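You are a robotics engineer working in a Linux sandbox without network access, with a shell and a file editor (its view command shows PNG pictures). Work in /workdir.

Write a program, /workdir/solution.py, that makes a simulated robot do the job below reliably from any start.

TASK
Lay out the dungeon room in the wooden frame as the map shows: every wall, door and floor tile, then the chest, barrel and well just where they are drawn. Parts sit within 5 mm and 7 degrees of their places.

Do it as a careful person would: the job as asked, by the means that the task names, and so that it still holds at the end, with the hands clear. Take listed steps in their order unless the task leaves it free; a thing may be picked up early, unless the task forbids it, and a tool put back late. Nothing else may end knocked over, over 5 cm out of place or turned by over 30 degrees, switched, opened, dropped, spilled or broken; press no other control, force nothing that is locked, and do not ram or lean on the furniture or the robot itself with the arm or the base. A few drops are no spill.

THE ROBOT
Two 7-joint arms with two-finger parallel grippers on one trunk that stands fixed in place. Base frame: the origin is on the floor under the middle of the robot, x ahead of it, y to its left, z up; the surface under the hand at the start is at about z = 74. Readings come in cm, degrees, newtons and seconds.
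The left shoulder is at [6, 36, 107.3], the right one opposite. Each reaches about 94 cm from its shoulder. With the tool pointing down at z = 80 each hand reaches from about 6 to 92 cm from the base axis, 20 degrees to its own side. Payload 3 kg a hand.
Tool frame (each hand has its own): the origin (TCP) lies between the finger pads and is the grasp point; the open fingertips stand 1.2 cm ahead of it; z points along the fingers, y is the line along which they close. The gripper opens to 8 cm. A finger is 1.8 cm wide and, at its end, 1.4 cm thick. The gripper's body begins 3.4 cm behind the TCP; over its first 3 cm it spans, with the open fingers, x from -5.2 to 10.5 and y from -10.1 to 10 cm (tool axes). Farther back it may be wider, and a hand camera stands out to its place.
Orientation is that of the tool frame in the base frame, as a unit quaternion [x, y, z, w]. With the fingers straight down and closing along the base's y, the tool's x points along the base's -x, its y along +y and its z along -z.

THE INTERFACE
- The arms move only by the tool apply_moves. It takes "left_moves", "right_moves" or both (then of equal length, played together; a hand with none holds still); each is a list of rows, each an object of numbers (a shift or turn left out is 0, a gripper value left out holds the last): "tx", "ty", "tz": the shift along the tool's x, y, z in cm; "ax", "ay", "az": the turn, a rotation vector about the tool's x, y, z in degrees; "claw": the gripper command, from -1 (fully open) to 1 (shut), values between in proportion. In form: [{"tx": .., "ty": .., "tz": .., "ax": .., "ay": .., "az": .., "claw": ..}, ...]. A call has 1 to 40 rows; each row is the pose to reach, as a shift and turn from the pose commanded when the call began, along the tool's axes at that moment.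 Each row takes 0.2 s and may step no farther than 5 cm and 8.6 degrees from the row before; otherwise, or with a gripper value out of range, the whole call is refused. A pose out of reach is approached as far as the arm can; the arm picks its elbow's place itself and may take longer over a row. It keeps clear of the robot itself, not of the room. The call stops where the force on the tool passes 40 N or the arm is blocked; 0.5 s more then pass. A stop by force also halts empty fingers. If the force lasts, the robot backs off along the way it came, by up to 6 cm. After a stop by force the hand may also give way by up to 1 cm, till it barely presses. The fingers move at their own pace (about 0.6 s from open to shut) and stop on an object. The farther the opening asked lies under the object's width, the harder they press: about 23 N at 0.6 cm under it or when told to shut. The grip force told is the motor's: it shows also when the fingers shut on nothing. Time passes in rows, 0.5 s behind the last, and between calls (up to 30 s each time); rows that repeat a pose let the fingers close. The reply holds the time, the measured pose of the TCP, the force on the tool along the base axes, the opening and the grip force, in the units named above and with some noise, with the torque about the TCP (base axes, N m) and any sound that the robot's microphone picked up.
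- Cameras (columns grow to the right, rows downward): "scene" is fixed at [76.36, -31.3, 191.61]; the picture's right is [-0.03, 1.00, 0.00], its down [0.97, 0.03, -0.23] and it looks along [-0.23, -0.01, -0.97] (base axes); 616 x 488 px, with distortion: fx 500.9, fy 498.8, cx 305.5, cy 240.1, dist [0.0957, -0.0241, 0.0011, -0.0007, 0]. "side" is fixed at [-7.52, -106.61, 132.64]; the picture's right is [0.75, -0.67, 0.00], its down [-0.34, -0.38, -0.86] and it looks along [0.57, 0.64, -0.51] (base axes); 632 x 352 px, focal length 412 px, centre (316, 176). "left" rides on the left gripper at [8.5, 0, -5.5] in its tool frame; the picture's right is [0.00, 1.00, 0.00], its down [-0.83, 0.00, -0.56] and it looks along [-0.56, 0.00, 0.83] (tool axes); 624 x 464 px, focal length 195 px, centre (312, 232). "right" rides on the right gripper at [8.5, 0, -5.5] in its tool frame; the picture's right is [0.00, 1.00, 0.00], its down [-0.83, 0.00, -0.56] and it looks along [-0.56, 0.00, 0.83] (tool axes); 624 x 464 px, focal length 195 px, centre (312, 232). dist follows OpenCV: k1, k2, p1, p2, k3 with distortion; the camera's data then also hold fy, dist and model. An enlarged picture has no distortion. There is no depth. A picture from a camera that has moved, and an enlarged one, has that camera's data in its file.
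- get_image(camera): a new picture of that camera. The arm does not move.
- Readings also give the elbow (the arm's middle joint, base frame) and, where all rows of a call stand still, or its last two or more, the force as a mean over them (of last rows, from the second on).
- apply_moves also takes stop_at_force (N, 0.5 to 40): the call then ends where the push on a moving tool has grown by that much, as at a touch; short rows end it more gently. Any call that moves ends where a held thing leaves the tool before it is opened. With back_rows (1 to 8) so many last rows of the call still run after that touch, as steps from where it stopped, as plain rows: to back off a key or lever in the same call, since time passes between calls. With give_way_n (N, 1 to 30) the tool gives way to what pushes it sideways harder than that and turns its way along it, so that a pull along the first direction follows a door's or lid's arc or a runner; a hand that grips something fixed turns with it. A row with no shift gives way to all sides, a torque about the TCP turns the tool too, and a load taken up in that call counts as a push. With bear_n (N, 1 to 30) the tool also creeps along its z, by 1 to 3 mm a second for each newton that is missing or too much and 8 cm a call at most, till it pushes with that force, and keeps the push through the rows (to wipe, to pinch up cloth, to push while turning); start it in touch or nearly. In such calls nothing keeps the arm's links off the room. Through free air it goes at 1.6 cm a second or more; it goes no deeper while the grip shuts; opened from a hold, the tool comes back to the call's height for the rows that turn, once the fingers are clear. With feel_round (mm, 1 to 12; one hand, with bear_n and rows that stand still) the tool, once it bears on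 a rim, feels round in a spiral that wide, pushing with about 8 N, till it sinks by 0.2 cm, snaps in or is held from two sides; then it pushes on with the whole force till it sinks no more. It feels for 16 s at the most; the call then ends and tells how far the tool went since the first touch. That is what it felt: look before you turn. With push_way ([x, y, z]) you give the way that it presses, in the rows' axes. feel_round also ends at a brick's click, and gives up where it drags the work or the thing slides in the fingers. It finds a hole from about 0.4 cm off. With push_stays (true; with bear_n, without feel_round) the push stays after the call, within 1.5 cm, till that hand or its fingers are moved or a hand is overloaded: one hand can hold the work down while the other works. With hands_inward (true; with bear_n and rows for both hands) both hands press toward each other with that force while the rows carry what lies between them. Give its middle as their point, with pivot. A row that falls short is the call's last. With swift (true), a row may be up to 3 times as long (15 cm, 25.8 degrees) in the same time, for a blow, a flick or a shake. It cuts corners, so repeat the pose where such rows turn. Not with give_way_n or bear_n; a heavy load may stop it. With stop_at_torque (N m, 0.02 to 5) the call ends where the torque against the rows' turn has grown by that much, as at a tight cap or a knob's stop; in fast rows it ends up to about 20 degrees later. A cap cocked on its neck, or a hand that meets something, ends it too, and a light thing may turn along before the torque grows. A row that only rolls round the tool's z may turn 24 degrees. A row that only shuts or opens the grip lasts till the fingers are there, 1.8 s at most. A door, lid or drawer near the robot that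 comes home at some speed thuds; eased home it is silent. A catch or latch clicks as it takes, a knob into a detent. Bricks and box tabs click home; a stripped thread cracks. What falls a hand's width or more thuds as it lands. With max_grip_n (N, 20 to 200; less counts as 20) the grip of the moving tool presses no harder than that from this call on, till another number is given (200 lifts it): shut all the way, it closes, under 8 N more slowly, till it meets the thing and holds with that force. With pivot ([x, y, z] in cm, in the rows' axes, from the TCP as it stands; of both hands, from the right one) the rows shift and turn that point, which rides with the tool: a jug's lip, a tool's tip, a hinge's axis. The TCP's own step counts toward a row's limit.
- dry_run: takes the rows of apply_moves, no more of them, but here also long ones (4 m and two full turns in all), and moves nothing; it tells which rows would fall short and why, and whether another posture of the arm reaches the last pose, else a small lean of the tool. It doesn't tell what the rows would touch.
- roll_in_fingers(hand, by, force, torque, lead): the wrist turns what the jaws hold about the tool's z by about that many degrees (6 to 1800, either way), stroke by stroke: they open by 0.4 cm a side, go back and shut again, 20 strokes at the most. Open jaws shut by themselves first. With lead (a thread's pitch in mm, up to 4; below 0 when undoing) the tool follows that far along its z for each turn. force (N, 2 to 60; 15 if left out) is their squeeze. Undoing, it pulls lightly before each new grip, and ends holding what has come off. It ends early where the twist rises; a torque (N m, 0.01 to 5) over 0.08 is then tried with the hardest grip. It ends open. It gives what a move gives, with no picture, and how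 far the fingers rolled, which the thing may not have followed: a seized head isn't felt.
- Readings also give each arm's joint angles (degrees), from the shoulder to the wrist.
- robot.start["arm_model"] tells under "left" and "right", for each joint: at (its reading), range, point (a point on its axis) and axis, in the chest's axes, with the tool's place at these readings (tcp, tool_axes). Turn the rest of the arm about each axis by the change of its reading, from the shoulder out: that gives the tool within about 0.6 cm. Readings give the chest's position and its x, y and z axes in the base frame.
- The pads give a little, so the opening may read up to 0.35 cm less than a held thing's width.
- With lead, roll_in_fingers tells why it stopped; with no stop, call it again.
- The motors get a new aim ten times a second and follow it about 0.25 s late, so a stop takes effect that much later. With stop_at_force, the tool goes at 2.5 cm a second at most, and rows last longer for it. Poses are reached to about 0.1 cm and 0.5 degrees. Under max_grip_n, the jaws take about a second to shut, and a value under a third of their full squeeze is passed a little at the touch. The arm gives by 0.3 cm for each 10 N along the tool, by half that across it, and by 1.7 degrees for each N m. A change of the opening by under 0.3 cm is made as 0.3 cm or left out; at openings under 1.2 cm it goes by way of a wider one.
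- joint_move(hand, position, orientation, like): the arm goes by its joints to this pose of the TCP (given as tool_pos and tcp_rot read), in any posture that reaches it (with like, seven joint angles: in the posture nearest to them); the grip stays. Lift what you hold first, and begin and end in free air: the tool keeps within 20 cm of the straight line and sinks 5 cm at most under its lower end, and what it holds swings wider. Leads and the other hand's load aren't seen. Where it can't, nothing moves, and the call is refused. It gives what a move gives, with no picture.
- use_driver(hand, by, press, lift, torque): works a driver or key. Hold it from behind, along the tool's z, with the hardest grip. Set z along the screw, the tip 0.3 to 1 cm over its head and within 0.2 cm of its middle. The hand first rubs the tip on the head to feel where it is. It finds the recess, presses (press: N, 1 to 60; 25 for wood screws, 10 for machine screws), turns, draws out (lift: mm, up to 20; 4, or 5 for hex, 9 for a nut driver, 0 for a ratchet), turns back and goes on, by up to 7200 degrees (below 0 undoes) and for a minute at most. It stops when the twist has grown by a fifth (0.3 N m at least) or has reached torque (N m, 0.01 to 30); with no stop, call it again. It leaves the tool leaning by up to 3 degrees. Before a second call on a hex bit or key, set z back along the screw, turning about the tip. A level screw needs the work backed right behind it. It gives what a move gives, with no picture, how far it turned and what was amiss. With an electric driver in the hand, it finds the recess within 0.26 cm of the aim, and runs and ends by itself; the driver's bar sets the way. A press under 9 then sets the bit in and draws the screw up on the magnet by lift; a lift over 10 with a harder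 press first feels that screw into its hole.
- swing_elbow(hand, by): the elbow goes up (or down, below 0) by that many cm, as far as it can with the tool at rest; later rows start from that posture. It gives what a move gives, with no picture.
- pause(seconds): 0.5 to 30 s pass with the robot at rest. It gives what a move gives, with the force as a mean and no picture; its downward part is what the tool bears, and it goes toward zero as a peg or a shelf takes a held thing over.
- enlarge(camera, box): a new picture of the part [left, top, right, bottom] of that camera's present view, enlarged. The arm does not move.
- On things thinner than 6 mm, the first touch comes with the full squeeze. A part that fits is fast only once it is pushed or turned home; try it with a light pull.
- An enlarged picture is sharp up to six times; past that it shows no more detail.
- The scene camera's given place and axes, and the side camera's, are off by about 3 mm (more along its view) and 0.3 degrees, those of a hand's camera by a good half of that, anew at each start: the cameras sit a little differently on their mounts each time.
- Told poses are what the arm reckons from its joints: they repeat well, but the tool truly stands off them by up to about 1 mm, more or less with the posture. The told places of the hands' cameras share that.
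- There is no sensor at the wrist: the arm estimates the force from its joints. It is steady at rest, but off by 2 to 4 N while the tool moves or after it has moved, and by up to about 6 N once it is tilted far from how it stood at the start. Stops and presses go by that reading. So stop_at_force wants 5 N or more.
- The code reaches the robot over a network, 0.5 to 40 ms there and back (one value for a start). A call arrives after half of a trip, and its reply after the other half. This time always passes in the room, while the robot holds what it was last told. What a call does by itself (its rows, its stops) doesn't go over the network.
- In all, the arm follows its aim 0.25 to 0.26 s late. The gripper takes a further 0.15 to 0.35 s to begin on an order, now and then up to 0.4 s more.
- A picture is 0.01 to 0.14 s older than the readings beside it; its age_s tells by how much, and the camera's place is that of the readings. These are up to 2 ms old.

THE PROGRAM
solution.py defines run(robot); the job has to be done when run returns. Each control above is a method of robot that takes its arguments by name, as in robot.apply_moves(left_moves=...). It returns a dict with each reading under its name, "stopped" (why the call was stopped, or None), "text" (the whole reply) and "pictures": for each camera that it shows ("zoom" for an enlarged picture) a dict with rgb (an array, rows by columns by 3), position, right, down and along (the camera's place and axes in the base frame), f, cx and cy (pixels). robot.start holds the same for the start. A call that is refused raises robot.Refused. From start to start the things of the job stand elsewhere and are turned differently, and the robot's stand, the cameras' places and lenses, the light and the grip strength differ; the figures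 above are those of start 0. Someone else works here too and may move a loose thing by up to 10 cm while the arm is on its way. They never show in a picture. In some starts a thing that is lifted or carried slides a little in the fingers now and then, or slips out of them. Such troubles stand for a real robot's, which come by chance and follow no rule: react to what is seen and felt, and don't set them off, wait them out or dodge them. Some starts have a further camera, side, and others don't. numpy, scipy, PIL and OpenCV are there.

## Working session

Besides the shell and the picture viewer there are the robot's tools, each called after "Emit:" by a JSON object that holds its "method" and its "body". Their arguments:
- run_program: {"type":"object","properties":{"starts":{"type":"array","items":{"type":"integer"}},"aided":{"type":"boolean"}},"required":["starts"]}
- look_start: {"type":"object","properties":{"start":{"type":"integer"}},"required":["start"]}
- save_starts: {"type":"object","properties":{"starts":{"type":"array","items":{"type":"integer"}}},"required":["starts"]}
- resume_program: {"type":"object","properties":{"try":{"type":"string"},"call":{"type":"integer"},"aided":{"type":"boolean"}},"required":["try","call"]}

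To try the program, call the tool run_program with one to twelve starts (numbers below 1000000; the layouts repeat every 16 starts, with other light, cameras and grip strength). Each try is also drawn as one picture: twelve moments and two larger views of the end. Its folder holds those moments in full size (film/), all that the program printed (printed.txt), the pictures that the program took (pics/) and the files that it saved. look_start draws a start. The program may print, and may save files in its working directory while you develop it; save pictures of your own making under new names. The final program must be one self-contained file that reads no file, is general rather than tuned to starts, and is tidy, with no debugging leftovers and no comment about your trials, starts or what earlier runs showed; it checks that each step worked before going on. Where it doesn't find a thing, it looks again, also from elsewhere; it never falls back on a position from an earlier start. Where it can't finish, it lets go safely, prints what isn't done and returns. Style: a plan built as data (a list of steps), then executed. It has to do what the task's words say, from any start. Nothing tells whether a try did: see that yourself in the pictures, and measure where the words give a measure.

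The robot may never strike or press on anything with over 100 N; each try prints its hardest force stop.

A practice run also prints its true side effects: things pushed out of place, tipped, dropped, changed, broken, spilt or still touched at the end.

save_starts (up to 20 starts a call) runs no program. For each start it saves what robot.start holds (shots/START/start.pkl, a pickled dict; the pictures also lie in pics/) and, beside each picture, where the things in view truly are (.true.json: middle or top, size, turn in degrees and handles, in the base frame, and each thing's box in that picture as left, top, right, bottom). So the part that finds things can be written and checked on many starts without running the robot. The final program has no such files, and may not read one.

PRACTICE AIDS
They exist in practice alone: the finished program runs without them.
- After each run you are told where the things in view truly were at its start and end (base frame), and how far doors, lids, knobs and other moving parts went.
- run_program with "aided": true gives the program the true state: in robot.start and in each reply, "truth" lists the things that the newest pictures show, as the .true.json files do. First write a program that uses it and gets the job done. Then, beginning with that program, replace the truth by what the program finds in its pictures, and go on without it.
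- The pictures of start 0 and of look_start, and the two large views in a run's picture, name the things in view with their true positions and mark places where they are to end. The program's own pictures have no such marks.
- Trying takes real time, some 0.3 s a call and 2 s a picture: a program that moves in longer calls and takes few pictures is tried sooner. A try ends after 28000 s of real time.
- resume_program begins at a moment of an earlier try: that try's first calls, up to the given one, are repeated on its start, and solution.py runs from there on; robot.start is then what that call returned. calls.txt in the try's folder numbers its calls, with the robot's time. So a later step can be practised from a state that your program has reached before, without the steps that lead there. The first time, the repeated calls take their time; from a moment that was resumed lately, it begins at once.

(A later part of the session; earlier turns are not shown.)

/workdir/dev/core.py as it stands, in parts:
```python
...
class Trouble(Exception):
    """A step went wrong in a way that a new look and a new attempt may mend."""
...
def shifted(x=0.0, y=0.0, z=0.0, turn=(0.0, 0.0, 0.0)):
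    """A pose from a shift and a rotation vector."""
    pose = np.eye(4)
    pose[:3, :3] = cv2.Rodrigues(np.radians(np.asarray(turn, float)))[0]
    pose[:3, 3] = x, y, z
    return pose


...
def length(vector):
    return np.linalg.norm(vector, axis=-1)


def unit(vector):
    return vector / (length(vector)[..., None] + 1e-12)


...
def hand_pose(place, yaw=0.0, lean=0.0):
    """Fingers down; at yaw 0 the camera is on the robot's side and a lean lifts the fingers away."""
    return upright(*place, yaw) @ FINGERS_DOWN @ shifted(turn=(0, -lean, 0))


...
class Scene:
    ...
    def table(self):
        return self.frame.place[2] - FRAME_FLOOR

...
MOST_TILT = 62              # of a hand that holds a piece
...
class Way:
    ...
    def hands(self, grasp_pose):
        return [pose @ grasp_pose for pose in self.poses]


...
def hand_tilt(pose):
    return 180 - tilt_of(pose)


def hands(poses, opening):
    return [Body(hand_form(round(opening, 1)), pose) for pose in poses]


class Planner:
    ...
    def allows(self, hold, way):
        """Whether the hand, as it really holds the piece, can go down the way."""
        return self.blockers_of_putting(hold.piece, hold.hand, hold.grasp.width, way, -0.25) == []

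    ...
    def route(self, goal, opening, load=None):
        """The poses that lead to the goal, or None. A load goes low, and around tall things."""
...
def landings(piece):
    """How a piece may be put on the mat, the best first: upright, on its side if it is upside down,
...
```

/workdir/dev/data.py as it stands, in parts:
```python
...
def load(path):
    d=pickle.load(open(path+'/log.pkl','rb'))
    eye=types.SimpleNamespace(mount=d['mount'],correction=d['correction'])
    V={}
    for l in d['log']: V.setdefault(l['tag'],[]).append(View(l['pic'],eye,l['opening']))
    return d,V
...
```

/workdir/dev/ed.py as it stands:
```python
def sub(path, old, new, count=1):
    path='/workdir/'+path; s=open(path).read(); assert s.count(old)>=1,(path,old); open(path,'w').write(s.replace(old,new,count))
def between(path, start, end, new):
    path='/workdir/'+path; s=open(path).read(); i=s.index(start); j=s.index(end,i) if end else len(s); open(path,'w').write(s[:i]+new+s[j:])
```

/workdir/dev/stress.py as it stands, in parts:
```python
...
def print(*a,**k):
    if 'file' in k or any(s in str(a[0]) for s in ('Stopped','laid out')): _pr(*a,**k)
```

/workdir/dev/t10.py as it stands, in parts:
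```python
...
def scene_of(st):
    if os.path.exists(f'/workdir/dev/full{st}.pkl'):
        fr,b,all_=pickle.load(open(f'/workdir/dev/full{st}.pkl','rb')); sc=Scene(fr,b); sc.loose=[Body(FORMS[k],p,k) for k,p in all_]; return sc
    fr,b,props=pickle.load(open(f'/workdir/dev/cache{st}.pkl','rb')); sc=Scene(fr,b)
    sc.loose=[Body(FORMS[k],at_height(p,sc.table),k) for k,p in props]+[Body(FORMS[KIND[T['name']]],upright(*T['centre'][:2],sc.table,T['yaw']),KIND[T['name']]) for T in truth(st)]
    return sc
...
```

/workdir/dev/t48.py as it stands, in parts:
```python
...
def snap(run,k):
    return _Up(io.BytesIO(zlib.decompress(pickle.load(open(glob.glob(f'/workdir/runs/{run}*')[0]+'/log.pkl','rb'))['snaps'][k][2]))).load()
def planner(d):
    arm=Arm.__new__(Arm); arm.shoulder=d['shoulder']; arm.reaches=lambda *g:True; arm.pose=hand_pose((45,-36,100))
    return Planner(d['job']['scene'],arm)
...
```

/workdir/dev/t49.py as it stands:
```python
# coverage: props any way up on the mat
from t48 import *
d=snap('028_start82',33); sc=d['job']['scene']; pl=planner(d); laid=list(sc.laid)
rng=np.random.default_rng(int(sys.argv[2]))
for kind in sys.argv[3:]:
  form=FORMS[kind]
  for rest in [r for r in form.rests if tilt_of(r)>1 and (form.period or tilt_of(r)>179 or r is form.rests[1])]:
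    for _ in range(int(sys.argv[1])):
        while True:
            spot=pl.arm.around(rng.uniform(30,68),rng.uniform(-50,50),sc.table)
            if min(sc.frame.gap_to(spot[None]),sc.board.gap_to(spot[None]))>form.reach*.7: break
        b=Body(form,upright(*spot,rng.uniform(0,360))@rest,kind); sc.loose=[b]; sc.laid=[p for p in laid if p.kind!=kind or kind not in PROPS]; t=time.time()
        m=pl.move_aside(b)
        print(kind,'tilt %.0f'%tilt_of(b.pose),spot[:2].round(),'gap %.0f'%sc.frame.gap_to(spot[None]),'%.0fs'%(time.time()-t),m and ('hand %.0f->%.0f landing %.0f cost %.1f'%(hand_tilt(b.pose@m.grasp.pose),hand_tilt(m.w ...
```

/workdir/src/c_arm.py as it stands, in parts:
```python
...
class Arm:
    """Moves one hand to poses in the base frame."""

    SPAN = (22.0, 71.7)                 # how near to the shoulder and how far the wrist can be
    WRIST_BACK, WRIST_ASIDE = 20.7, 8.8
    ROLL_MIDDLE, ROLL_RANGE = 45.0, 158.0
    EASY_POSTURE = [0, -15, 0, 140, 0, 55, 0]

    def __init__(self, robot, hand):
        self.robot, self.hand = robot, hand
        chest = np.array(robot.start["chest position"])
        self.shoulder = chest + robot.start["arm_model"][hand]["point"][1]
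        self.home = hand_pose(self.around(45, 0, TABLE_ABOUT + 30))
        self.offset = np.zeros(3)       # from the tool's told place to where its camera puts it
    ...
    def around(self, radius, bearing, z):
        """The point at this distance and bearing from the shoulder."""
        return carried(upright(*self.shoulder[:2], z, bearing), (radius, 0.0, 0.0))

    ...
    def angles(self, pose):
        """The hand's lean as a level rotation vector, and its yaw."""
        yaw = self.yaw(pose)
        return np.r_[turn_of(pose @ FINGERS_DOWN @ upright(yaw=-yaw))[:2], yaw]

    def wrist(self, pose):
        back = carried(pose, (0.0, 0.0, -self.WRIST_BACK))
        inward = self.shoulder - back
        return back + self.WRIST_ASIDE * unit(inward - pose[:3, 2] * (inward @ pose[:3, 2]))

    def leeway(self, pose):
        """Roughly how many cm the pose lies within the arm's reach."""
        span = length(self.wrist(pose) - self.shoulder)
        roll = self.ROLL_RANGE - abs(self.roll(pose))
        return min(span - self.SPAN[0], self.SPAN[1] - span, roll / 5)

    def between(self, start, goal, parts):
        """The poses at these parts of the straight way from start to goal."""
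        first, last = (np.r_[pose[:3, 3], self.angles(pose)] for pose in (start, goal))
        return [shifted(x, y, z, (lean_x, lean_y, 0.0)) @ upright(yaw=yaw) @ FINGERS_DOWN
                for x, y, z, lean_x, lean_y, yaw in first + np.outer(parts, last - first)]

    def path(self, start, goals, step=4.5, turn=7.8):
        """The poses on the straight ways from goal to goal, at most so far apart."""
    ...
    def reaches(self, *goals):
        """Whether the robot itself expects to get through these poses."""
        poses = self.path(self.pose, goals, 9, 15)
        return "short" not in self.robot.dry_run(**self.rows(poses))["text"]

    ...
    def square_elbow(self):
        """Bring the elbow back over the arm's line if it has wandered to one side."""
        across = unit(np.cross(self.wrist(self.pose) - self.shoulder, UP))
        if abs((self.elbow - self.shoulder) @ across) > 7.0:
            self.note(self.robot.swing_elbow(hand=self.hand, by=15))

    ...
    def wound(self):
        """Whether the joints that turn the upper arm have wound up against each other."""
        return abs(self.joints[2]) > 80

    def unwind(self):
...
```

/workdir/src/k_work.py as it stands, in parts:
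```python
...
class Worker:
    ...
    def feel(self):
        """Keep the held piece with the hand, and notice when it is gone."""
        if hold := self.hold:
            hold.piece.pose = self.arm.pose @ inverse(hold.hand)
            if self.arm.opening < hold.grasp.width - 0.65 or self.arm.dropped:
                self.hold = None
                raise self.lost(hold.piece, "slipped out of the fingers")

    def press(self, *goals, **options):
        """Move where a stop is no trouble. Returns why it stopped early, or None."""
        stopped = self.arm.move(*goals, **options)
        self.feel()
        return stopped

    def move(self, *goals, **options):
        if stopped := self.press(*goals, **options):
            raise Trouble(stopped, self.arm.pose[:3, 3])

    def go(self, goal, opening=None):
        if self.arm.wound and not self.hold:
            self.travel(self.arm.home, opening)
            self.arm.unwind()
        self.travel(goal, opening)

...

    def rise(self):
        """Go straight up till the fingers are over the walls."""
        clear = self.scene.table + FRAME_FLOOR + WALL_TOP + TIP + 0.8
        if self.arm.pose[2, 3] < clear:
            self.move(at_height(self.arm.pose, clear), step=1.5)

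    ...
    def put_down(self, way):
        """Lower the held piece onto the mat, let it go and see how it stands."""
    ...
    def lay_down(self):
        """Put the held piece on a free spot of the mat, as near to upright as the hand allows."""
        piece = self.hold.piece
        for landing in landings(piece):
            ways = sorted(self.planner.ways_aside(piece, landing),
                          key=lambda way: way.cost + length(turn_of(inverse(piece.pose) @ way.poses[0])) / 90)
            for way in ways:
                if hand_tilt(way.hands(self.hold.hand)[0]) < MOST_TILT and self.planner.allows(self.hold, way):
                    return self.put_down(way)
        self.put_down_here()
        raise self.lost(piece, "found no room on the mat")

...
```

Emit:
{"method": "run_program", "body": {"starts": [0,1,3,4,5,7]}}

```text
start 0: the program ran to its end; ended at 1352 s after 870 calls; force stops 0; side effects: none; picture: runs/031_start0/film.png
truly, at the start (base frame, cm): flagstone tile middle [62.7, -14.5, 74.4], turned 11.0 degrees; iron grate tile middle [40.9, -48.1, 74.4], turned 131.0 degrees; flagstone tile middle [51.7, -17.5, 74.4], turned -11.0 degrees; flagstone tile middle [76.3, -63.0, 74.4], turned 100.0 degrees; straight wall tile middle [63.5, -5.9, 76.9], turned -167.0 degrees; double door corner tile middle [50.8, -55.4, 76.9], turned 133.0 degrees; blind corner tile middle [38.4, -10.9, 76.9], turned -160.0 degrees; straight wall tile middle [41.7, -37.6, 76.9], turned -90.0 degrees; straight wall tile middle [47.6, 9.8, 76.9], turned -176.0 degrees; door wall tile middle [52.0, -70.4, 76.9], turned 39.0 degrees; straight wall tile middle [41.1, -25.0, 76.9], turned -88.0 degrees; straight wall tile middle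 [34.4, -73.1, 76.9], turned -121.0 degrees; straight wall tile middle [59.0, 11.0, 76.9], turned 130.0 degrees; blind corner tile middle [66.3, -54.9, 76.9], turned 29.0 degrees; door wall tile middle [76.6, 1.7, 76.9], turned 119.0 degrees; blind corner tile middle [30.6, -44.7, 76.9], turned -159.0 degrees
truly, at the end (base frame, cm): flagstone tile middle [58.7, -39.6, 75.3], turned -90.0 degrees; iron grate tile middle [63.8, -39.7, 75.3], turned 90.0 degrees; flagstone tile middle [63.6, -34.6, 75.3], turned 0.0 degrees; flagstone tile middle [58.5, -34.5, 75.3], turned 89.0 degrees; straight wall tile middle [68.8, -34.6, 77.8], turned -90.0 degrees; double door corner tile middle [50.8, -55.4, 76.9], turned 133.0 degrees; blind corner tile middle [38.4, -10.8, 76.9], turned -160.0 degrees; straight wall tile middle [58.6, -44.8, 77.8], turned 180.0 degrees; straight wall tile middle [58.7, -29.4, 77.8], turned -1.0 degrees; door wall tile middle [63.7, -44.8, 77.8], turned 180.0 degrees; straight wall tile middle [68.9, -39.7, 77.8], turned -90.0 degrees; straight wall tile middle [53.5, -39.5, 77.8], turned 90.0 degrees; straight wall tile middle [63.8, -29.4, 77.8], turned 0.0 degrees; blind corner tile middle [66.3, -54.9, 76.9], turned 29.0 degrees; door wall tile middle [27.4, 0.1, 76.5], turned 49.0 degrees; blind corner tile middle [30.6, -44.7, 76.9], turned -159.0 degrees
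Stopped: recovering failed too often. Not done: recovering; finding the pieces; the door at (-7.6, 2.5); the corner at (7.6, -7.6); the door corner at (7.6, 7.6); the corner at (-7.6, -7.6); the corner at (-7.6, 7.6); checking the walls; the chest at (2.6, 2.6); the barrel at (-2.6, 2.6); the well at (-2.6, -2.6); checking the room

start 1: the program ran to its end; ended at 1916 s after 1172 calls; force stops 0; side effects: none; picture: runs/031_start1/film.png
truly, at the start (base frame, cm): flagstone tile middle [46.6, -6.3, 74.4], turned -153.0 degrees; iron grate tile middle [61.6, -61.0, 74.4], turned -155.0 degrees; flagstone tile middle [65.4, -2.5, 74.4], turned -115.0 degrees; flagstone tile middle [51.3, -55.4, 74.4], turned 145.0 degrees; straight wall tile middle [40.8, -27.4, 76.9], turned 59.0 degrees; double door corner tile middle [52.6, -81.2, 76.9], turned -170.0 degrees; blind corner tile middle [57.7, -16.1, 76.9], turned 86.0 degrees; straight wall tile middle [65.6, -77.9, 76.9], turned 146.0 degrees; straight wall tile middle [41.4, -16.5, 76.9], turned 167.0 degrees; door wall tile middle [41.4, -70.4, 76.9], turned -157.0 degrees; straight wall tile middle [70.4, -18.6, 76.9], turned -163.0 degrees; straight wall tile middle [45.1, -38.3, 76.9], turned 83.0 degrees; straight wall tile middle [77.2, 3.4, 76.9], turned -66.0 degrees; blind corner tile middle [74.8, -83.3, 76.9], turned -36.0 degrees; door wall tile middle [37.2, -5.5, 76.9], turned 143.0 degrees; blind corner tile middle [76.6, -70.2, 76.9], turned -118.0 degrees
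truly, at the end (base frame, cm): flagstone tile middle [63.7, -39.6, 75.3], turned 180.0 degrees; iron grate tile middle [68.7, -39.6, 75.3], turned 180.0 degrees; flagstone tile middle [63.8, -34.5, 75.3], turned -90.0 degrees; flagstone tile middle [68.9, -34.5, 75.3], turned -90.0 degrees; straight wall tile middle [68.8, -29.4, 77.8], turned 0.0 degrees; double door corner tile middle [73.9, -29.5, 77.8], turned -89.0 degrees; blind corner tile middle [73.8, -44.7, 77.8], turned -179.0 degrees; straight wall tile middle [63.7, -44.7, 77.8], turned -179.0 degrees; straight wall tile middle [74.0, -34.5, 77.8], turned -89.0 degrees; door wall tile middle [68.8, -44.7, 77.8], turned -179.0 degrees; straight wall tile middle [73.9, -39.6, 77.8], turned -89.0 degrees; straight wall tile middle [63.7, -29.3, 77.8], turned 0.0 degrees; straight wall tile middle [58.6, -39.5, 77.8], turned 90.0 degrees; blind corner tile middle [58.5, -29.4, 77.8], turned 0.0 degrees; door wall tile middle [58.7, -34.4, 77.8], turned 90.0 degrees; blind corner tile middle [58.6, -44.6, 77.8], turned 90.0 degrees
The room is laid out.

start 3: the program ran to its end; ended at 1986 s after 1287 calls; force stops 0; side effects: none; picture: runs/031_start3/film.png
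truly, at the start (base frame, cm): flagstone tile middle [76.7, -5.3, 74.4], turned -90.0 degrees; iron grate tile middle [61.6, -72.0, 74.4], turned -114.0 degrees; flagstone tile middle [39.9, 2.3, 74.4], turned -132.0 degrees; flagstone tile middle [45.3, -37.0, 74.4], turned 26.0 degrees; straight wall tile middle [68.2, 2.5, 76.9], turned -140.0 degrees; double door corner tile middle [84.3, -72.1, 76.9], turned 2.0 degrees; blind corner tile middle [57.9, -9.7, 76.9], turned -95.0 degrees; straight wall tile middle [46.7, -51.5, 76.9], turned -142.0 degrees; straight wall tile middle [53.7, 10.3, 76.9], turned -90.0 degrees; door wall tile middle [62.2, -53.0, 76.9], turned 37.0 degrees; straight wall tile middle [49.7, -6.1, 76.9], turned -90.0 degrees; straight wall tile middle [72.3, -56.8, 76.9], turned 4.0 degrees; straight wall tile middle [43.2, -16.4, 76.9], turned -100.0 degrees; blind corner tile middle [47.1, -73.9, 76.9], turned -59.0 degrees; door wall tile middle [73.7, -16.1, 76.9], turned 36.0 degrees; blind corner tile middle [53.1, -62.0, 76.9], turned -50.0 degrees
truly, at the end (base frame, cm): flagstone tile middle [58.7, -34.6, 75.3], turned 180.0 degrees; iron grate tile middle [63.8, -34.7, 75.3], turned -90.0 degrees; flagstone tile middle [58.7, -29.5, 75.3], turned -1.0 degrees; flagstone tile middle [63.9, -29.5, 75.3], turned 0.0 degrees; straight wall tile middle [58.8, -24.3, 77.8], turned 0.0 degrees; double door corner tile middle [68.9, -24.4, 77.8], turned -90.0 degrees; blind corner tile middle [53.7, -24.4, 77.8], turned 0.0 degrees; straight wall tile middle [58.7, -39.8, 77.8], turned 180.0 degrees; straight wall tile middle [53.6, -34.6, 77.8], turned 90.0 degrees; door wall tile middle [63.8, -39.8, 77.8], turned -180.0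 degrees; straight wall tile middle [63.8, -24.4, 77.8], turned 0.0 degrees; straight wall tile middle [68.9, -34.6, 77.8], turned -90.0 degrees; straight wall tile middle [68.9, -29.5, 77.8], turned -90.0 degrees; blind corner tile middle [53.6, -39.7, 77.8], turned 90.0 degrees; door wall tile middle [53.6, -29.5, 77.8], turned 90.0 degrees; blind corner tile middle [68.8, -39.7, 77.8], turned -180.0 degrees
The room is laid out.

start 4: the program ran to its end; ended at 2135 s after 1333 calls; force stops 0; side effects: none; picture: runs/031_start4/film.png
truly, at the start (base frame, cm): flagstone tile middle [40.0, -41.5, 74.4], turned 19.0 degrees; iron grate tile middle [49.2, -60.0, 74.4], turned 164.0 degrees; flagstone tile middle [68.4, -14.6, 74.4], turned -152.0 degrees; flagstone tile middle [34.9, -65.0, 74.4], turned -41.0 degrees; straight wall tile middle [42.5, -25.9, 76.9], turned -39.0 degrees; double door corner tile middle [61.8, -53.9, 76.9], turned -13.0 degrees; blind corner tile middle [71.1, 7.5, 76.9], turned 167.0 degrees; straight wall tile middle [70.8, -61.4, 76.9], turned 176.0 degrees; straight wall tile middle [78.8, -6.3, 76.9], turned -3.0 degrees; door wall tile middle [59.3, -84.2, 76.9], turned -101.0 degrees; straight wall tile middle [37.8, -11.0, 76.9], turned -48.0 degrees; straight wall tile middle [80.8, -74.2, 76.9], turned 59.0 degrees; straight wall tile middle [60.3, -5.7, 76.9], turned 22.0 degrees; blind corner tile middle [41.0, -50.5, 76.9], turned -61.0 degrees; door wall tile middle [52.3, 8.7, 76.9], turned -63.0 degrees; blind corner tile middle [68.5, -70.2, 76.9], turned 43.0 degrees
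truly, at the end (base frame, cm): flagstone tile middle [63.8, -34.6, 75.3], turned 90.0 degrees; iron grate tile middle [63.8, -39.6, 75.3], turned 179.0 degrees; flagstone tile middle [58.6, -34.5, 75.3], turned -179.0 degrees; flagstone tile middle [58.7, -39.6, 75.3], turned -1.0 degrees; straight wall tile middle [68.9, -34.5, 77.8], turned -90.0 degrees; double door corner tile middle [68.9, -29.4, 77.8], turned -90.0 degrees; blind corner tile middle [53.7, -29.4, 77.8], turned 0.0 degrees; straight wall tile middle [68.9, -39.6, 77.8], turned -90.0 degrees; straight wall tile middle [58.8, -29.3, 77.8], turned 0.0 degrees; door wall tile middle [63.8, -44.8, 77.8], turned 180.0 degrees; straight wall tile middle [58.7, -44.8, 77.8], turned 180.0 degrees; straight wall tile middle [53.6, -39.6, 77.8], turned 90.0 degrees; straight wall tile middle [63.8, -29.4, 77.8], turned 0.0 degrees; blind corner tile middle [53.6, -44.7, 77.8], turned 90.0 degrees; door wall tile middle [53.5, -34.5, 77.8], turned 90.0 degrees; blind corner tile middle [68.9, -44.6, 77.8], turned -180.0 degrees
The room is laid out.

start 5: the program ran to its end; ended at 1959 s after 1228 calls; force stops 0; side effects: none; picture: runs/031_start5/film.png
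truly, at the start (base frame, cm): flagstone tile middle [48.4, -31.0, 74.4], turned -3.0 degrees; iron grate tile middle [57.1, -57.0, 74.4], turned -20.0 degrees; flagstone tile middle [77.0, -17.1, 74.4], turned -151.0 degrees; flagstone tile middle [70.1, -54.7, 74.4], turned 64.0 degrees; straight wall tile middle [46.0, -41.0, 76.9], turned -49.0 degrees; double door corner tile middle [81.6, -72.6, 76.9], turned 12.0 degrees; blind corner tile middle [65.1, -18.6, 76.9], turned 46.0 degrees; straight wall tile middle [66.9, -77.0, 76.9], turned -171.0 degrees; straight wall tile middle [39.6, -9.7, 76.9], turned 177.0 degrees; door wall tile middle [45.0, -52.9, 76.9], turned -180.0 degrees; straight wall tile middle [69.6, 4.4, 76.9], turned -172.0 degrees; straight wall tile middle [68.8, -68.5, 76.9], turned -37.0 degrees; straight wall tile middle [61.4, 10.0, 76.9], turned -87.0 degrees; blind corner tile middle [79.2, -58.1, 76.9], turned -14.0 degrees; door wall tile middle [85.7, -0.1, 76.9], turned 146.0 degrees; blind corner tile middle [57.0, -80.9, 76.9], turned -137.0 degrees
truly, at the end (base frame, cm): flagstone tile middle [63.8, -34.5, 75.3], turned 90.0 degrees; iron grate tile middle [68.8, -39.7, 75.3], turned -90.0 degrees; flagstone tile middle [68.9, -34.5, 75.3], turned -180.0 degrees; flagstone tile middle [63.8, -39.6, 75.3], turned 90.0 degrees; straight wall tile middle [73.9, -39.5, 77.8], turned -90.0 degrees; double door corner tile middle [73.9, -29.4, 77.8], turned -90.0 degrees; blind corner tile middle [73.9, -44.6, 77.8], turned 180.0 degrees; straight wall tile middle [63.8, -44.8, 77.8], turned 180.0 degrees; straight wall tile middle [63.7, -29.4, 77.8], turned 0.0 degrees; door wall tile middle [68.8, -44.8, 77.8],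 turned 180.0 degrees; straight wall tile middle [74.0, -34.4, 77.8], turned -90.0 degrees; straight wall tile middle [58.6, -39.6, 77.8], turned 90.0 degrees; straight wall tile middle [68.8, -29.4, 77.8], turned 0.0 degrees; blind corner tile middle [58.7, -44.7, 77.8], turned 90.0 degrees; door wall tile middle [58.6, -34.5, 77.8], turned 91.0 degrees; blind corner tile middle [58.6, -29.3, 77.8], turned 0.0 degrees
The room is laid out.

start 7: the program ran to its end; ended at 2282 s after 1411 calls; force stops 0; side effects: none; picture: runs/031_start7/film.png
truly, at the start (base frame, cm): flagstone tile middle [38.5, -24.5, 74.4], turned 80.0 degrees; iron grate tile middle [43.9, -41.3, 74.4], turned 178.0 degrees; flagstone tile middle [52.5, -4.0, 74.4], turned 154.0 degrees; flagstone tile middle [32.5, -66.8, 74.4], turned 27.0 degrees; straight wall tile middle [59.4, -17.6, 76.9], turned 144.0 degrees; double door corner tile middle [38.8, -32.7, 76.9], turned 3.0 degrees; blind corner tile middle [62.5, -4.2, 76.9], turned 22.0 degrees; straight wall tile middle [52.3, -73.2, 76.9], turned 151.0 degrees; straight wall tile middle [70.5, -15.0, 76.9], turned -4.0 degrees; door wall tile middle [71.4, -54.5, 76.9], turned -114.0 degrees; straight wall tile middle [83.8, -8.0, 76.9], turned 151.0 degrees; straight wall tile middle [43.8, -59.8, 76.9], turned -152.0 degrees; straight wall tile middle [49.1, 6.8, 76.9], turned 17.0 degrees; blind corner tile middle [66.9, -65.3, 76.9], turned -135.0 degrees; door wall tile middle [74.8, 5.3, 76.9], turned -89.0 degrees; blind corner tile middle [57.3, -61.8, 76.9], turned -58.0 degrees
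truly, at the end (base frame, cm): flagstone tile middle [58.6, -39.6, 75.3], turned -91.0 degrees; iron grate tile middle [63.7, -39.7, 75.3], turned 179.0 degrees; flagstone tile middle [63.9, -34.5, 75.3], turned -179.0 degrees; flagstone tile middle [58.8, -34.5, 75.3], turned 90.0 degrees; straight wall tile middle [69.0, -34.5, 77.8], turned -89.0 degrees; double door corner tile middle [68.9, -29.4, 77.8], turned -90.0 degrees; blind corner tile middle [53.6, -29.4, 77.8], turned 0.0 degrees; straight wall tile middle [58.7, -29.4, 77.8], turned 0.0 degrees; straight wall tile middle [68.9, -39.6, 77.8], turned -89.0 degrees; door wall tile middle [63.7, -44.8, 77.8], turned -180.0 degrees; straight wall tile middle [53.5, -39.6, 77.8], turned 90.0 degrees; straight wall tile middle [58.6, -44.7, 77.8], turned -180.0 degrees; straight wall tile middle [63.8, -29.4, 77.8], turned 0.0 degrees; blind corner tile middle [53.5, -44.7, 77.8], turned 90.0 degrees; door wall tile middle [53.6, -34.5, 77.8], turned 90.0 degrees; blind corner tile middle [68.8, -44.7, 77.8], turned -179.0 degrees
The room is laid out.
```

```bash
cd /workdir; rm -f runs/031_start[1-9]/pics/*zoom*; awk '/STEP.*the door at \(-7.6, 2.5\)/{f=1} f' runs/031_start0/log.txt | grep -v "through \[\]" | sed -e 's/the force on the tool changed by as much as was asked; the commanded pose now/F/' -e 's/ j \[.*//' | cut -c1-210 | head -64; for s in 1 3 4 5 7; do echo "== $s"; grep TROUBLE runs/031_start$s/log.txt | sed 's/.*TROUBLE //; s/ \[.*//; s/the [a-z]*\( corner\)\? //' | sort | uniq -c | sort -rn | tr '\n' ';' | tr -s ' '; echo; done
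```

```text
[1160 p274] STEP #52 the door at (-7.6, 2.5)
[1160 p274]  MOVE door (76.5,1.7,74.0 y119 t0) hand [  0.   0. 119.] -> (53.5,-34.4,74.9 y90 t0) [ 0.  0. 90.] w1.06 c0.0 s0,0 way0.0 
[1165 p275]   fit 0.99 moved [-0.05 -0.03 -0.29]
[1169 p275]   grip 0 -> 1.05 23.0 [1.2, 4.4, 1.4]
[1169 p276]   fit 1.00 moved [0.03 0.04 0.95]
[1173 p276]   STOP stopped in row 19 (right hand): the held thing left the tool; the commanded pose is now the measured one [ 50.32 -23.86  82.34] [-0.3, -0.1, 0.5] 0.0
[1173 p276] TROUBLE the door slipped out of the fingers [ 51.2  -23.76  78.81]
[1173 p276] STEP #53 recovering
[1199 p288]  REVISE 4s at [ 51.2 -23.8  78.8] [277, 281, 285] ['door(51.9,-23.6,77.1 y97 t4)->(51.5,-19.7,76.5 y96 t90)'] lost []
[1199 p288] STEP #54 picking up what fell
[1199 p288]  MOVE door (51.5,-19.7,76.5 y96 t90) hand [  3. -30.   6.] -> (38.6,-26.9,74.0 y90 t0) [ 0. 60.  0.] w5.08 c3.0 s0.0,0 way0.0 ASIDE
[1211 p289]   fit 0.99 moved [-0.05  0.    0.  ]
[1214 p289]   SHORT [ 48.89 -20.    75.76  -7.13 149.51   1.93] [ 46.98 -20.07  79.27  -6.98 149.56   2.02] [54.4, 29.7, -27.2, 158.8, 1.2, -32.9, 27.1] clock: 1214.2
left_tool_pos: [29.97, 33.98, 111.98]
left_tcp_rot: [0.0, 1.0, 0.0, 0.0]
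left_ft_force: [1.4, -1.5, -0.6]
left_wrist_torque: [0.26, 0.12, -0.02]
left_opening: 7.99
left_finger_force: 0.1
[1215 p289]   grip 6.18 -> 6.19 0.1 [0.2, 5.3, -1.5]
[1216 p289] TROUBLE the door was not between the fingers [ 49.97 -19.92  75.69]
[1216 p289] STEP #55 recovering
[1242 p301]  REVISE 4s at [ 50.  -19.9  75.7] [290, 294, 298] ['door(51.6,-19.7,76.5 y95 t90)->(51.5,-19.7,76.5 y96 t90)'] lost []
[1242 p301] STEP #56 picking up what fell
[1242 p301]  MOVE door (51.5,-19.7,76.5 y96 t90) hand [  3. -30.   6.] -> (38.6,-26.9,74.0 y90 t0) [ 0. 60.  0.] w5.08 c3.0 s0.0,0 way0.0 ASIDE
[1254 p302]   fit 0.98 moved [-0.02  0.    0.  ]
[1257 p302]   SHORT [ 48.86 -20.01  75.76  -7.24 149.5    1.96] [ 47.36 -20.17  78.61  -7.45 149.66   1.55] [51.1, 30.4, -23.9, 157.7, 3.1, -32.9, 24.2] clock: 1257.2
left_tool_pos: [29.96, 33.98, 111.99]
left_tcp_rot: [0.0, 1.0, 0.0, 0.0]
left_ft_force: [0.0, -1.3, 1.5]
left_wrist_torque: [0.09, -0.1, -0.05]
left_opening: 7.99
left_finger_force: 0.0

[1258 p302]   grip 6.18 -> 6.19 0.1 [0.2, 4.3, -1.3]
[1260 p302] TROUBLE the door was not between the fingers [ 49.94 -19.93  75.69]
[1260 p302] STEP #57 recovering
[1287 p314]  REVISE 4s at [ 49.9 -19.9  75.7] [303, 307, 311] ['door(51.6,-19.7,76.5 y96 t90)->(51.5,-19.7,76.5 y96 t90)'] lost []
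[1287 p314] STEP #58 picking up what fell
[1287 p314]  MOVE door (51.5,-19.7,76.5 y96 t90) hand [  6. -60. 186.] -> (38.2,-27.6,74.0 y30 t0) [ 26.  15. 120.] w5.08 c4.7 s0.0,0 way0.0 ASIDE
[1298 p315]   fit 0.99 moved [ 0.02  0.   -0.  ]
[1305 p315]   grip 0 -> 5.03 23.4 [-1.0, 5.9, -1.5]
[1309 p315]   SHORT [  39.25  -29.49   77.56 -139.3    80.43   37.33] [  39.75  -28.67   78.27 -141.91   75.08   29.37] [-26.8, 39.1, 22.2, 125.1, -163.4, -32.9, 33.0] clock: 1308.8
left_tool_pos: [29.98, 33.97, 111.99]
left_tcp_rot: [0.0, 1.0, 0.0, 0.0]
left_ft_force: [-1.0, -1.8, 0.6]
left_wrist_torque: [0.25, -0.22, -0.01]
left_opening: 7.99
left_finger_force: 0.
[1309 p315] TROUBLE the hand fell short [ 39.75 -28.67  78.27]
[1309 p315] STEP #59 recovering
[1310 p315]   SHORT [  40.21  -34.     77.56 -139.3    80.43   37.33] [  39.81  -28.78   78.62 -142.     75.04   29.03] [-27.0, 38.6, 22.2, 125.3, -163.2, -33.2, 32.8] clock: 1310.1
left_tool_pos: [29.97, 33.98, 111.99]
left_tcp_rot: [0.0, 1.0, 0.0, 0.0]
left_ft_force: [-1.0, -1.9, 1.2]
left_wrist_torque: [0.27, -0.22, -0.01]
left_opening: 7.99
left_finger_force: 0.
[1310 p315] TROUBLE the hand fell short [ 39.81 -28.78  78.62]
[1310 p315] STEP #60 recovering
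[1312 p315]   SHORT [  40.21  -34.     77.56 -139.3    80.43   37.33] [  39.75  -29.     78.62 -141.51   75.7    29.03] [-27.4, 38.4, 22.1, 125.6, -162.9, -33.0, 32.6] clock: 1311.5
left_tool_pos: [29.97, 33.97, 111.99]
left_tcp_rot: [0.0, 1.0, 0.0, 0.0]
left_ft_force: [-1.0, -1.9, 1.3]
== 1
 19 test drop; 1 has shifted too far in the fingers;
== 3
 19 test drop; 1 was not between the fingers; 1 something by has moved; 1 is let go on its edge or side; 1 cannot be pushed where it lies;
== 4
 20 test drop; 2 slipped out of the fingers; 1 was not between the fingers;
== 5
 19 test drop; 1 something by has moved;
== 7
 19 test drop; 5 is let go on its edge or side; 2 fell short; 1 was not between the fingers; 1 stopped in row 2 (right hand): on the tool changed by as much as was asked; the commanded pose now lies on the row's line, as far along as the tool got;
```

```bash
cd /workdir; python - <<'EOF'
import pickle,glob,numpy as np
np.set_printoptions(suppress=True,precision=2,linewidth=160)
s=pickle.load(open(sorted(glob.glob('shots/*/start.pkl'))[0],'rb')); m=s['arm_model']['right']
for k,v in m.items(): print(k,np.array(v).tolist())
print(s['right_joint angles'],s['right_tool_pos'],s['right_elbow'])
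EOF
grep -h "SHORT" runs/02[5-9]*/log.txt runs/031_start[1-9]/log.txt | cut -c1-190; grep -h "SHORT" runs/031_start0/log.txt | cut -c1-190 | tail -n +6 | awk 'NR%5==0'; grep -c UNWIND runs/028*/log.txt runs/031*/log.txt | grep -v ":0"
```

```text
at [-0.78, -15.42, 4.82, 148.57, 1.71, 46.82, 2.66]
range [[-164.0, 164.0], [-99.0, 99.0], [-164.0, 164.0], [6.0, 174.0], [-164.0, 164.0], [-33.0, 179.0], [-209.0, 119.0]]
point [[6.0, -36.0, 0.0], [6.0, -36.0, 0.0], [-2.4, -35.89, 30.46], [5.53, -35.3, 32.65], [39.13, -33.48, 12.38], [39.13, -33.48, 12.38], [47.91, -33.08, 1.68]]
axis [[0.0, 0.0, 1.0], [0.0137, 0.9999, 0.0], [-0.2659, 0.0036, 0.964], [-0.0674, 0.9975, -0.0223], [0.7283, 0.0339, -0.6844], [-0.0471, 0.9989, -0.0006], [-0.0002, -0.0006, -1.0]]
slides [False, False, False, False, False, False, False]
tcp [47.91, -33.08, -8.32]
tool_axes [[-1.0, -0.0006, 0.0002], [-0.0006, 1.0, -0.0006], [-0.0002, -0.0006, -1.0]]
[-0.8, -15.4, 4.8, 148.6, 1.7, 46.8, 2.7] [47.9, -33.09, 98.99] [5.5, -35.3, 139.91]
[529 p107]   SHORT [ 50.28 -88.58  81.54 -42.81 159.78   5.64] [ 50.22 -88.44  81.05 -42.85 159.55   5.17] [-59.2, 43.4, 8.0, 95.9, 14.9, 39.8, -94.9] clock: 528.8
[705 p159]   SHORT [ 82.51 -60.68  76.06 -94.96 129.74  18.89] [ 81.28 -63.31  83.04 -92.04 131.68  18.34] [-28.0, 79.8, 11.0, 25.9, 11.7, 77.1, -98.5] clock: 704.7
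[756 p163]   SHORT [ 56.94   2.69  77.8  123.01 -71.02  60.66] [ 56.97   2.78  78.61 122.56 -71.16  60.88] [84.1, 64.5, -44.4, 89.6, -9.7, 59.3, -60.8] clock: 755.8
[1089 p250]   SHORT [  54.59  -28.52   83.09   90.71 -148.08   -3.8 ] [  55.09  -28.53   83.14   91.96 -148.14   -2.79] [-21.6, 21.2, 28.8, 133.0, -18.8, 35.6, -41.5] clock: 1088.7
[1465 p338]   SHORT [ 52.16 -60.93  77.79 145.5  -38.99  71.75] [ 52.22 -60.98  78.65 145.59 -39.13  71.37] [-111.2, 73.9, 63.0, 138.9, -164.0, 47.1, -82.4] clock: 1464.9
[1467 p338]   SHORT [ 47.8  -62.79  77.79 145.5  -38.99  71.75] [ 51.97 -61.17  78.6  145.69 -39.11  71.17] [-111.7, 73.6, 62.9, 139.0, -164.2, 46.6, -82.4] clock: 1466.8
[1320 p315]   SHORT [  33.44   -0.69   77.56 -161.14   43.18   43.18] [  31.51  -10.96   82.02 -155.55   55.47   35.28] [-0.9, 33.8, 28.6, 127.6, -162.7, -32.9, 48.6] clock: 1320.1
[1327 p315]   SHORT [  33.44   -0.69   77.56 -161.14   43.18   43.18] [  31.68   -8.91   81.88 -155.56   53.26   35.34] [1.7, 35.2, 28.5, 125.2, -162.2, -33.0, 48.8] clock: 1326.8
[1333 p315]   SHORT [  33.44   -0.69   77.56 -161.14   43.18   43.18] [  31.77   -7.62   81.96 -155.54   52.13   34.92] [3.6, 35.5, 28.3, 123.9, -161.7, -33.0, 49.2] clock: 1333.4
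[1340 p315]   SHORT [  33.44   -0.69   77.56 -161.14   43.18   43.18] [  31.89   -6.42   81.84 -155.74   50.68   34.51] [4.4, 36.6, 29.3, 122.3, -162.9, -32.8, 50.7] clock: 1340.0
[1347 p315]   SHORT [  33.44   -0.69   77.56 -161.14   43.18   43.18] [  31.87   -5.47   81.86 -156.01   48.92   34.13] [5.8, 37.0, 29.2, 121.2, -162.9, -32.7, 50.6] clock: 1347.0
runs/028_start81/log.txt:1
```

```bash
cd /workdir && cat > /tmp/e4.py <<'EOF'
import sys; sys.path.insert(0,'/workdir/dev')
from ed import *
sub('src/c_arm.py','''    WRIST_BACK, WRIST_ASIDE = 20.7, 8.8
''','''    UPPER_ARM, FOREARM, FOREARM_KINK = 32.7, 39.3, 12.1
    WRIST_BACK, WRIST_ASIDE, MOST_BACKBEND = 20.7, 8.8, 24.0
''')
sub('src/c_arm.py','''    def leeway(self, pose):
        """Roughly how many cm the pose lies within the arm's reach."""
        span = length(self.wrist(pose) - self.shoulder)
        roll = self.ROLL_RANGE - abs(self.roll(pose))
        return min(span - self.SPAN[0], self.SPAN[1] - span, roll / 5)
''','''    def backbend(self, pose, reach):
        """How far the hand bends up from the forearm, with the wrist there and the elbow high."""
        span = length(reach)
        cosine = (span ** 2 + self.FOREARM ** 2 - self.UPPER_ARM ** 2) / (2 * span * self.FOREARM)
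        pitch = np.arcsin(reach[2] / span) - np.arccos(min(cosine, 1)) - np.radians(self.FOREARM_KINK)
        over_forearm = np.r_[-np.sin(pitch) * unit(reach[:2]), np.cos(pitch)]
        return np.degrees(np.arcsin(over_forearm @ pose[:3, 2]))

    def leeway(self, pose):
        """Roughly how many cm the pose lies within the arm's reach."""
        reach = self.wrist(pose) - self.shoulder
        turn = min(self.ROLL_RANGE - abs(self.roll(pose)), self.MOST_BACKBEND - self.backbend(pose, reach))
        return min(length(reach) - self.SPAN[0], self.SPAN[1] - length(reach), turn / 5)
''')
sub('src/c_arm.py','''        """Whether the joints that turn the upper arm have wound up against each other."""
        return abs(self.joints[2]) > 80
''','''        """Whether the joints that roll the upper arm or the forearm have wound up."""
        return abs(self.joints[2]) > 80 or abs(self.joints[4]) > 110
''')
between('src/k_work.py','''    def go(self, goal''','''    def rise(self''','''    def route(self, goal, opening=None):
        poses = self.planner.route(goal, max(self.arm.opening, opening or 0), self.hold and self.hold.piece)
        if poses is None:
            raise Trouble("there is no free way for the hand")
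        return poses

    def go(self, goal, opening=None):
        if not self.hold:
            self.unwind()
        self.move(*self.route(goal, opening), opening=opening, step=2.8 if self.hold else 4.5)
        self.arm.square_elbow()
        self.feel()

    def unwind(self):
        """If the arm has wound up, bring it back to an easy posture, high over the table."""
        if self.arm.wound:
            self.press(*self.route(self.arm.home))
            if length((self.arm.pose - self.arm.home)[:3, 3]) < 12:
                self.arm.unwind()
                self.feel()

''')
sub('src/k_work.py','''        piece = self.hold.piece
        for landing in landings(piece):''','''        self.unwind()
        piece = self.hold.piece
        for landing in landings(piece):''')
sub('src/k_work.py','''                if hand_tilt(way.hands(self.hold.hand)[0]) < MOST_TILT and self.planner.allows(self.hold, way):
                    return self.put_down(way)
''','''                poses = way.hands(self.hold.hand)
                if (hand_tilt(poses[0]) < MOST_TILT and self.planner.allows(self.hold, way)
                        and self.arm.reaches(*poses)):
                    return self.put_down(way)
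''')
EOF
python /tmp/e4.py; cat > dev/t50.py <<'EOF'
from t48 import *
d=snap('028_start82',33); arm=planner(d).arm
for v in ([48.89,-20,75.76,-7.13,149.51,1.93],[39.25,-29.49,77.56,-139.3,80.43,37.33],[52.16,-60.93,77.79,145.5,-38.99,71.75],[56.94,2.69,77.8,123.01,-71.02,60.66],[47.9,-33.09,98.99,0,180,0],[54.59,-28.52,83.09,90.71,-148.08,-3.8]):
    p=shifted(*v[:3],v[3:]); print(arm.angles(p).round(),round(arm.backbend(p,arm.wrist(p)-arm.shoulder)),round(arm.leeway(p),1))
for r in (28,30,35,45,55,65): print(r,[round(arm.backbend(p,arm.wrist(p)-arm.shoulder)) for l in (0,15,30,45,60) for p in [hand_pose(arm.around(r,0,76),0,l)]])
EOF
python dev/t50.py;  (timeout 500 python dev/t49.py 2 5 flagstone corner well barrel > /tmp/c0.txt 2>&1 & timeout 500 python dev/t49.py 3 6 wall chest > /tmp/c1.txt 2>&1; wait); cat /tmp/c0.txt /tmp/c1.txt | sed 's/ cost.*//' | paste - - | column -t -s$'\t'
```

```text
[  3. -30.   5.] 36 -2.4
[ 26.  15. 120.] -23 9.3
[-26. -45. 150.] 62 -7.6
[-45. -26. 120.] -37 10.3
[ 0. -0.  0.] -47 13.4
[-1.  7. 63.] -35 11.7
28 [7, 37, 69, 51, 81]
30 [5, 33, 64, 49, 77]
35 [-1, 26, 54, 81, 70]
45 [-11, 13, 39, 63, 57]
55 [-22, 2, 26, 49, 70]
65 [-34, -10, 13, 36, 55]bash: column: command not found
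```

```bash
cat /tmp/c0.txt /tmp/c1.txt | sed 's/ cost.*//; s/ gap [0-9]*//; s/landing/L/; s/tilt //' | paste - - -
```

```text
flagstone 90 [58. -5.] 1s hand 22->52 L 15	flagstone 90 [ 35. -65.] 1s hand 15->60 L 15	flagstone 90 [ 38. -68.] 0s hand 60->30 L 0
flagstone 90 [ 72. -18.] 1s hand 15->60 L 15	flagstone 90 [37. -2.] 1s hand 22->53 L 15	flagstone 90 [ 52. -21.] 2s hand 22->53 L 15
flagstone 90 [ 53. -56.] 4s hand 30->30 L 30	flagstone 90 [ 37. -26.] 2s hand 52->23 L 15	flagstone 180 [ 36. -11.] 1s hand 30->60 L 90
flagstone 180 [ 35. -25.] 3s hand 30->60 L 90	corner 90 [ 42. -47.] 3s hand 37->52 L 0	corner 90 [ 40. -60.] 2s hand 37->52 L 0
corner 90 [ 47. -13.] 3s hand 37->52 L 0	corner 90 [ 43. -15.] 2s hand 60->30 L 0	corner 90 [ 50. -58.] 7s hand 49->53 L 15
corner 90 [ 55. -79.] 5s hand 49->53 L 15	corner 90 [37. -5.] 3s hand 30->60 L 0	corner 90 [ 42. -20.] 2s hand 60->30 L 0
corner 90 [ 43. -27.] 3s hand 60->30 L 0	corner 90 [ 44. -14.] 2s hand 30->60 L 0	corner 119 [ 45. -14.] 14s hand 52->0 L 90
corner 119 [49. 14.] 3s hand 52->60 L 30	corner 180 [ 56. -71.] 6s hand 30->60 L 90	corner 180 [ 69. -57.] 4s hand 30->60 L 90
well 90 [ 36. -40.] 1s hand 52->22 L 15	well 90 [54.  8.] 1s hand 52->22 L 15	well 180 [ 64. -71.] 4s hand 30->45 L 105
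well 180 [ 41. -42.] 4s hand 0->0 L 180	barrel 90 [59. -2.] 1s hand 22->52 L 15	barrel 90 [ 52. -56.] 1s hand 22->52 L 15
wall 90 [ 50. -70.] 1s hand 60->30 L 0	wall 90 [ 47. -83.] 1s hand 52->38 L 0	wall 90 [60. -7.] 1s hand 30->60 L 0
wall 90 [ 37. -14.] 2s hand 30->60 L 0	wall 90 [ 49. -69.] 2s hand 30->60 L 0	wall 90 [ 50. -15.] 3s hand 30->60 L 0
wall 90 [ 33. -16.] 2s hand 37->52 L 0	wall 90 [40.  1.] 1s hand 37->52 L 0	wall 90 [ 39. -10.] 2s hand 37->52 L 0
wall 90 [59. -2.] 1s hand 30->60 L 0	wall 90 [ 35. -50.] 1s hand 38->54 L 15	wall 90 [ 36. -71.] 1s hand 53->38 L 0
wall 129 [47.  8.] 3s hand 39->60 L 30	wall 129 [ 39. -14.] 4s hand 39->60 L 30	wall 129 [ 44. -39.] 3s hand 54->45 L 30
wall 180 [64. -7.] 3s hand 30->60 L 90	wall 180 [ 43. -31.] 3s hand 30->60 L 90	wall 180 [56. -4.] 4s hand 30->60 L 90
chest 90 [ 50. -79.] 1s hand 60->30 L 0	chest 90 [54.  1.] 0s hand 37->52 L 0	chest 90 [ 31. -10.] 1s hand 60->30 L 0
chest 90 [34. -7.] 1s hand 15->60 L 15	chest 90 [ 37. -23.] 0s hand 60->30 L 0	chest 90 [32. -9.] 1s hand 60->30 L 0
chest 90 [ 41. -49.] 3s hand 0->0 L 90	chest 90 [ 61. -58.] 2s hand 0->0 L 90	chest 90 [ 44. -65.] 1s hand 22->53 L 15
chest 90 [ 63. -71.] 0s hand 30->60 L 0	chest 90 [ 40. -31.] 1s hand 15->60 L 15	chest 90 [ 65. -14.] 2s hand 0->0 L 90
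chest 180 [ 38. -12.] 1s hand 30->60 L 90	chest 180 [57. -5.] 1s hand 30->60 L 90	chest 180 [ 44. -32.] 4s hand 60->30 L 90
```

```bash
cd /workdir && cat dev/mk.sh && dev/mk.sh && wc -l src/*.py solution.py && ls runs | tail -5 && df -h /workdir | tail -1 && free -g
```

```text
#!/bin/sh
cd /workdir; cat src/*.py dev/wrap.py > solution.py; cat src/*.py > dev/core.py; python -c "import ast;ast.parse(open('solution.py').read())"; wc -l dev/core.py
2601 dev/core.py
   157 src/a_base.py
   300 src/b_models.py
   137 src/c_arm.py
   162 src/d_view.py
   160 src/e_frame.py
   197 src/f_sight.py
    81 src/g_paint.py
    90 src/g_skin.py
   146 src/g_stereo.py
   247 src/h_scene.py
   264 src/i_moves.py
   138 src/j_plan.py
   373 src/k_work.py
   149 src/l_job.py
  2711 solution.py
  5312 total
031_start1
031_start3
031_start4
031_start5
031_start7
/dev/vda        252G  8.6G   73G  11% /
               total        used        free      shared  buff/cache   available
Mem:               3           0           3           0           0           3
Swap:              0           0           0
```

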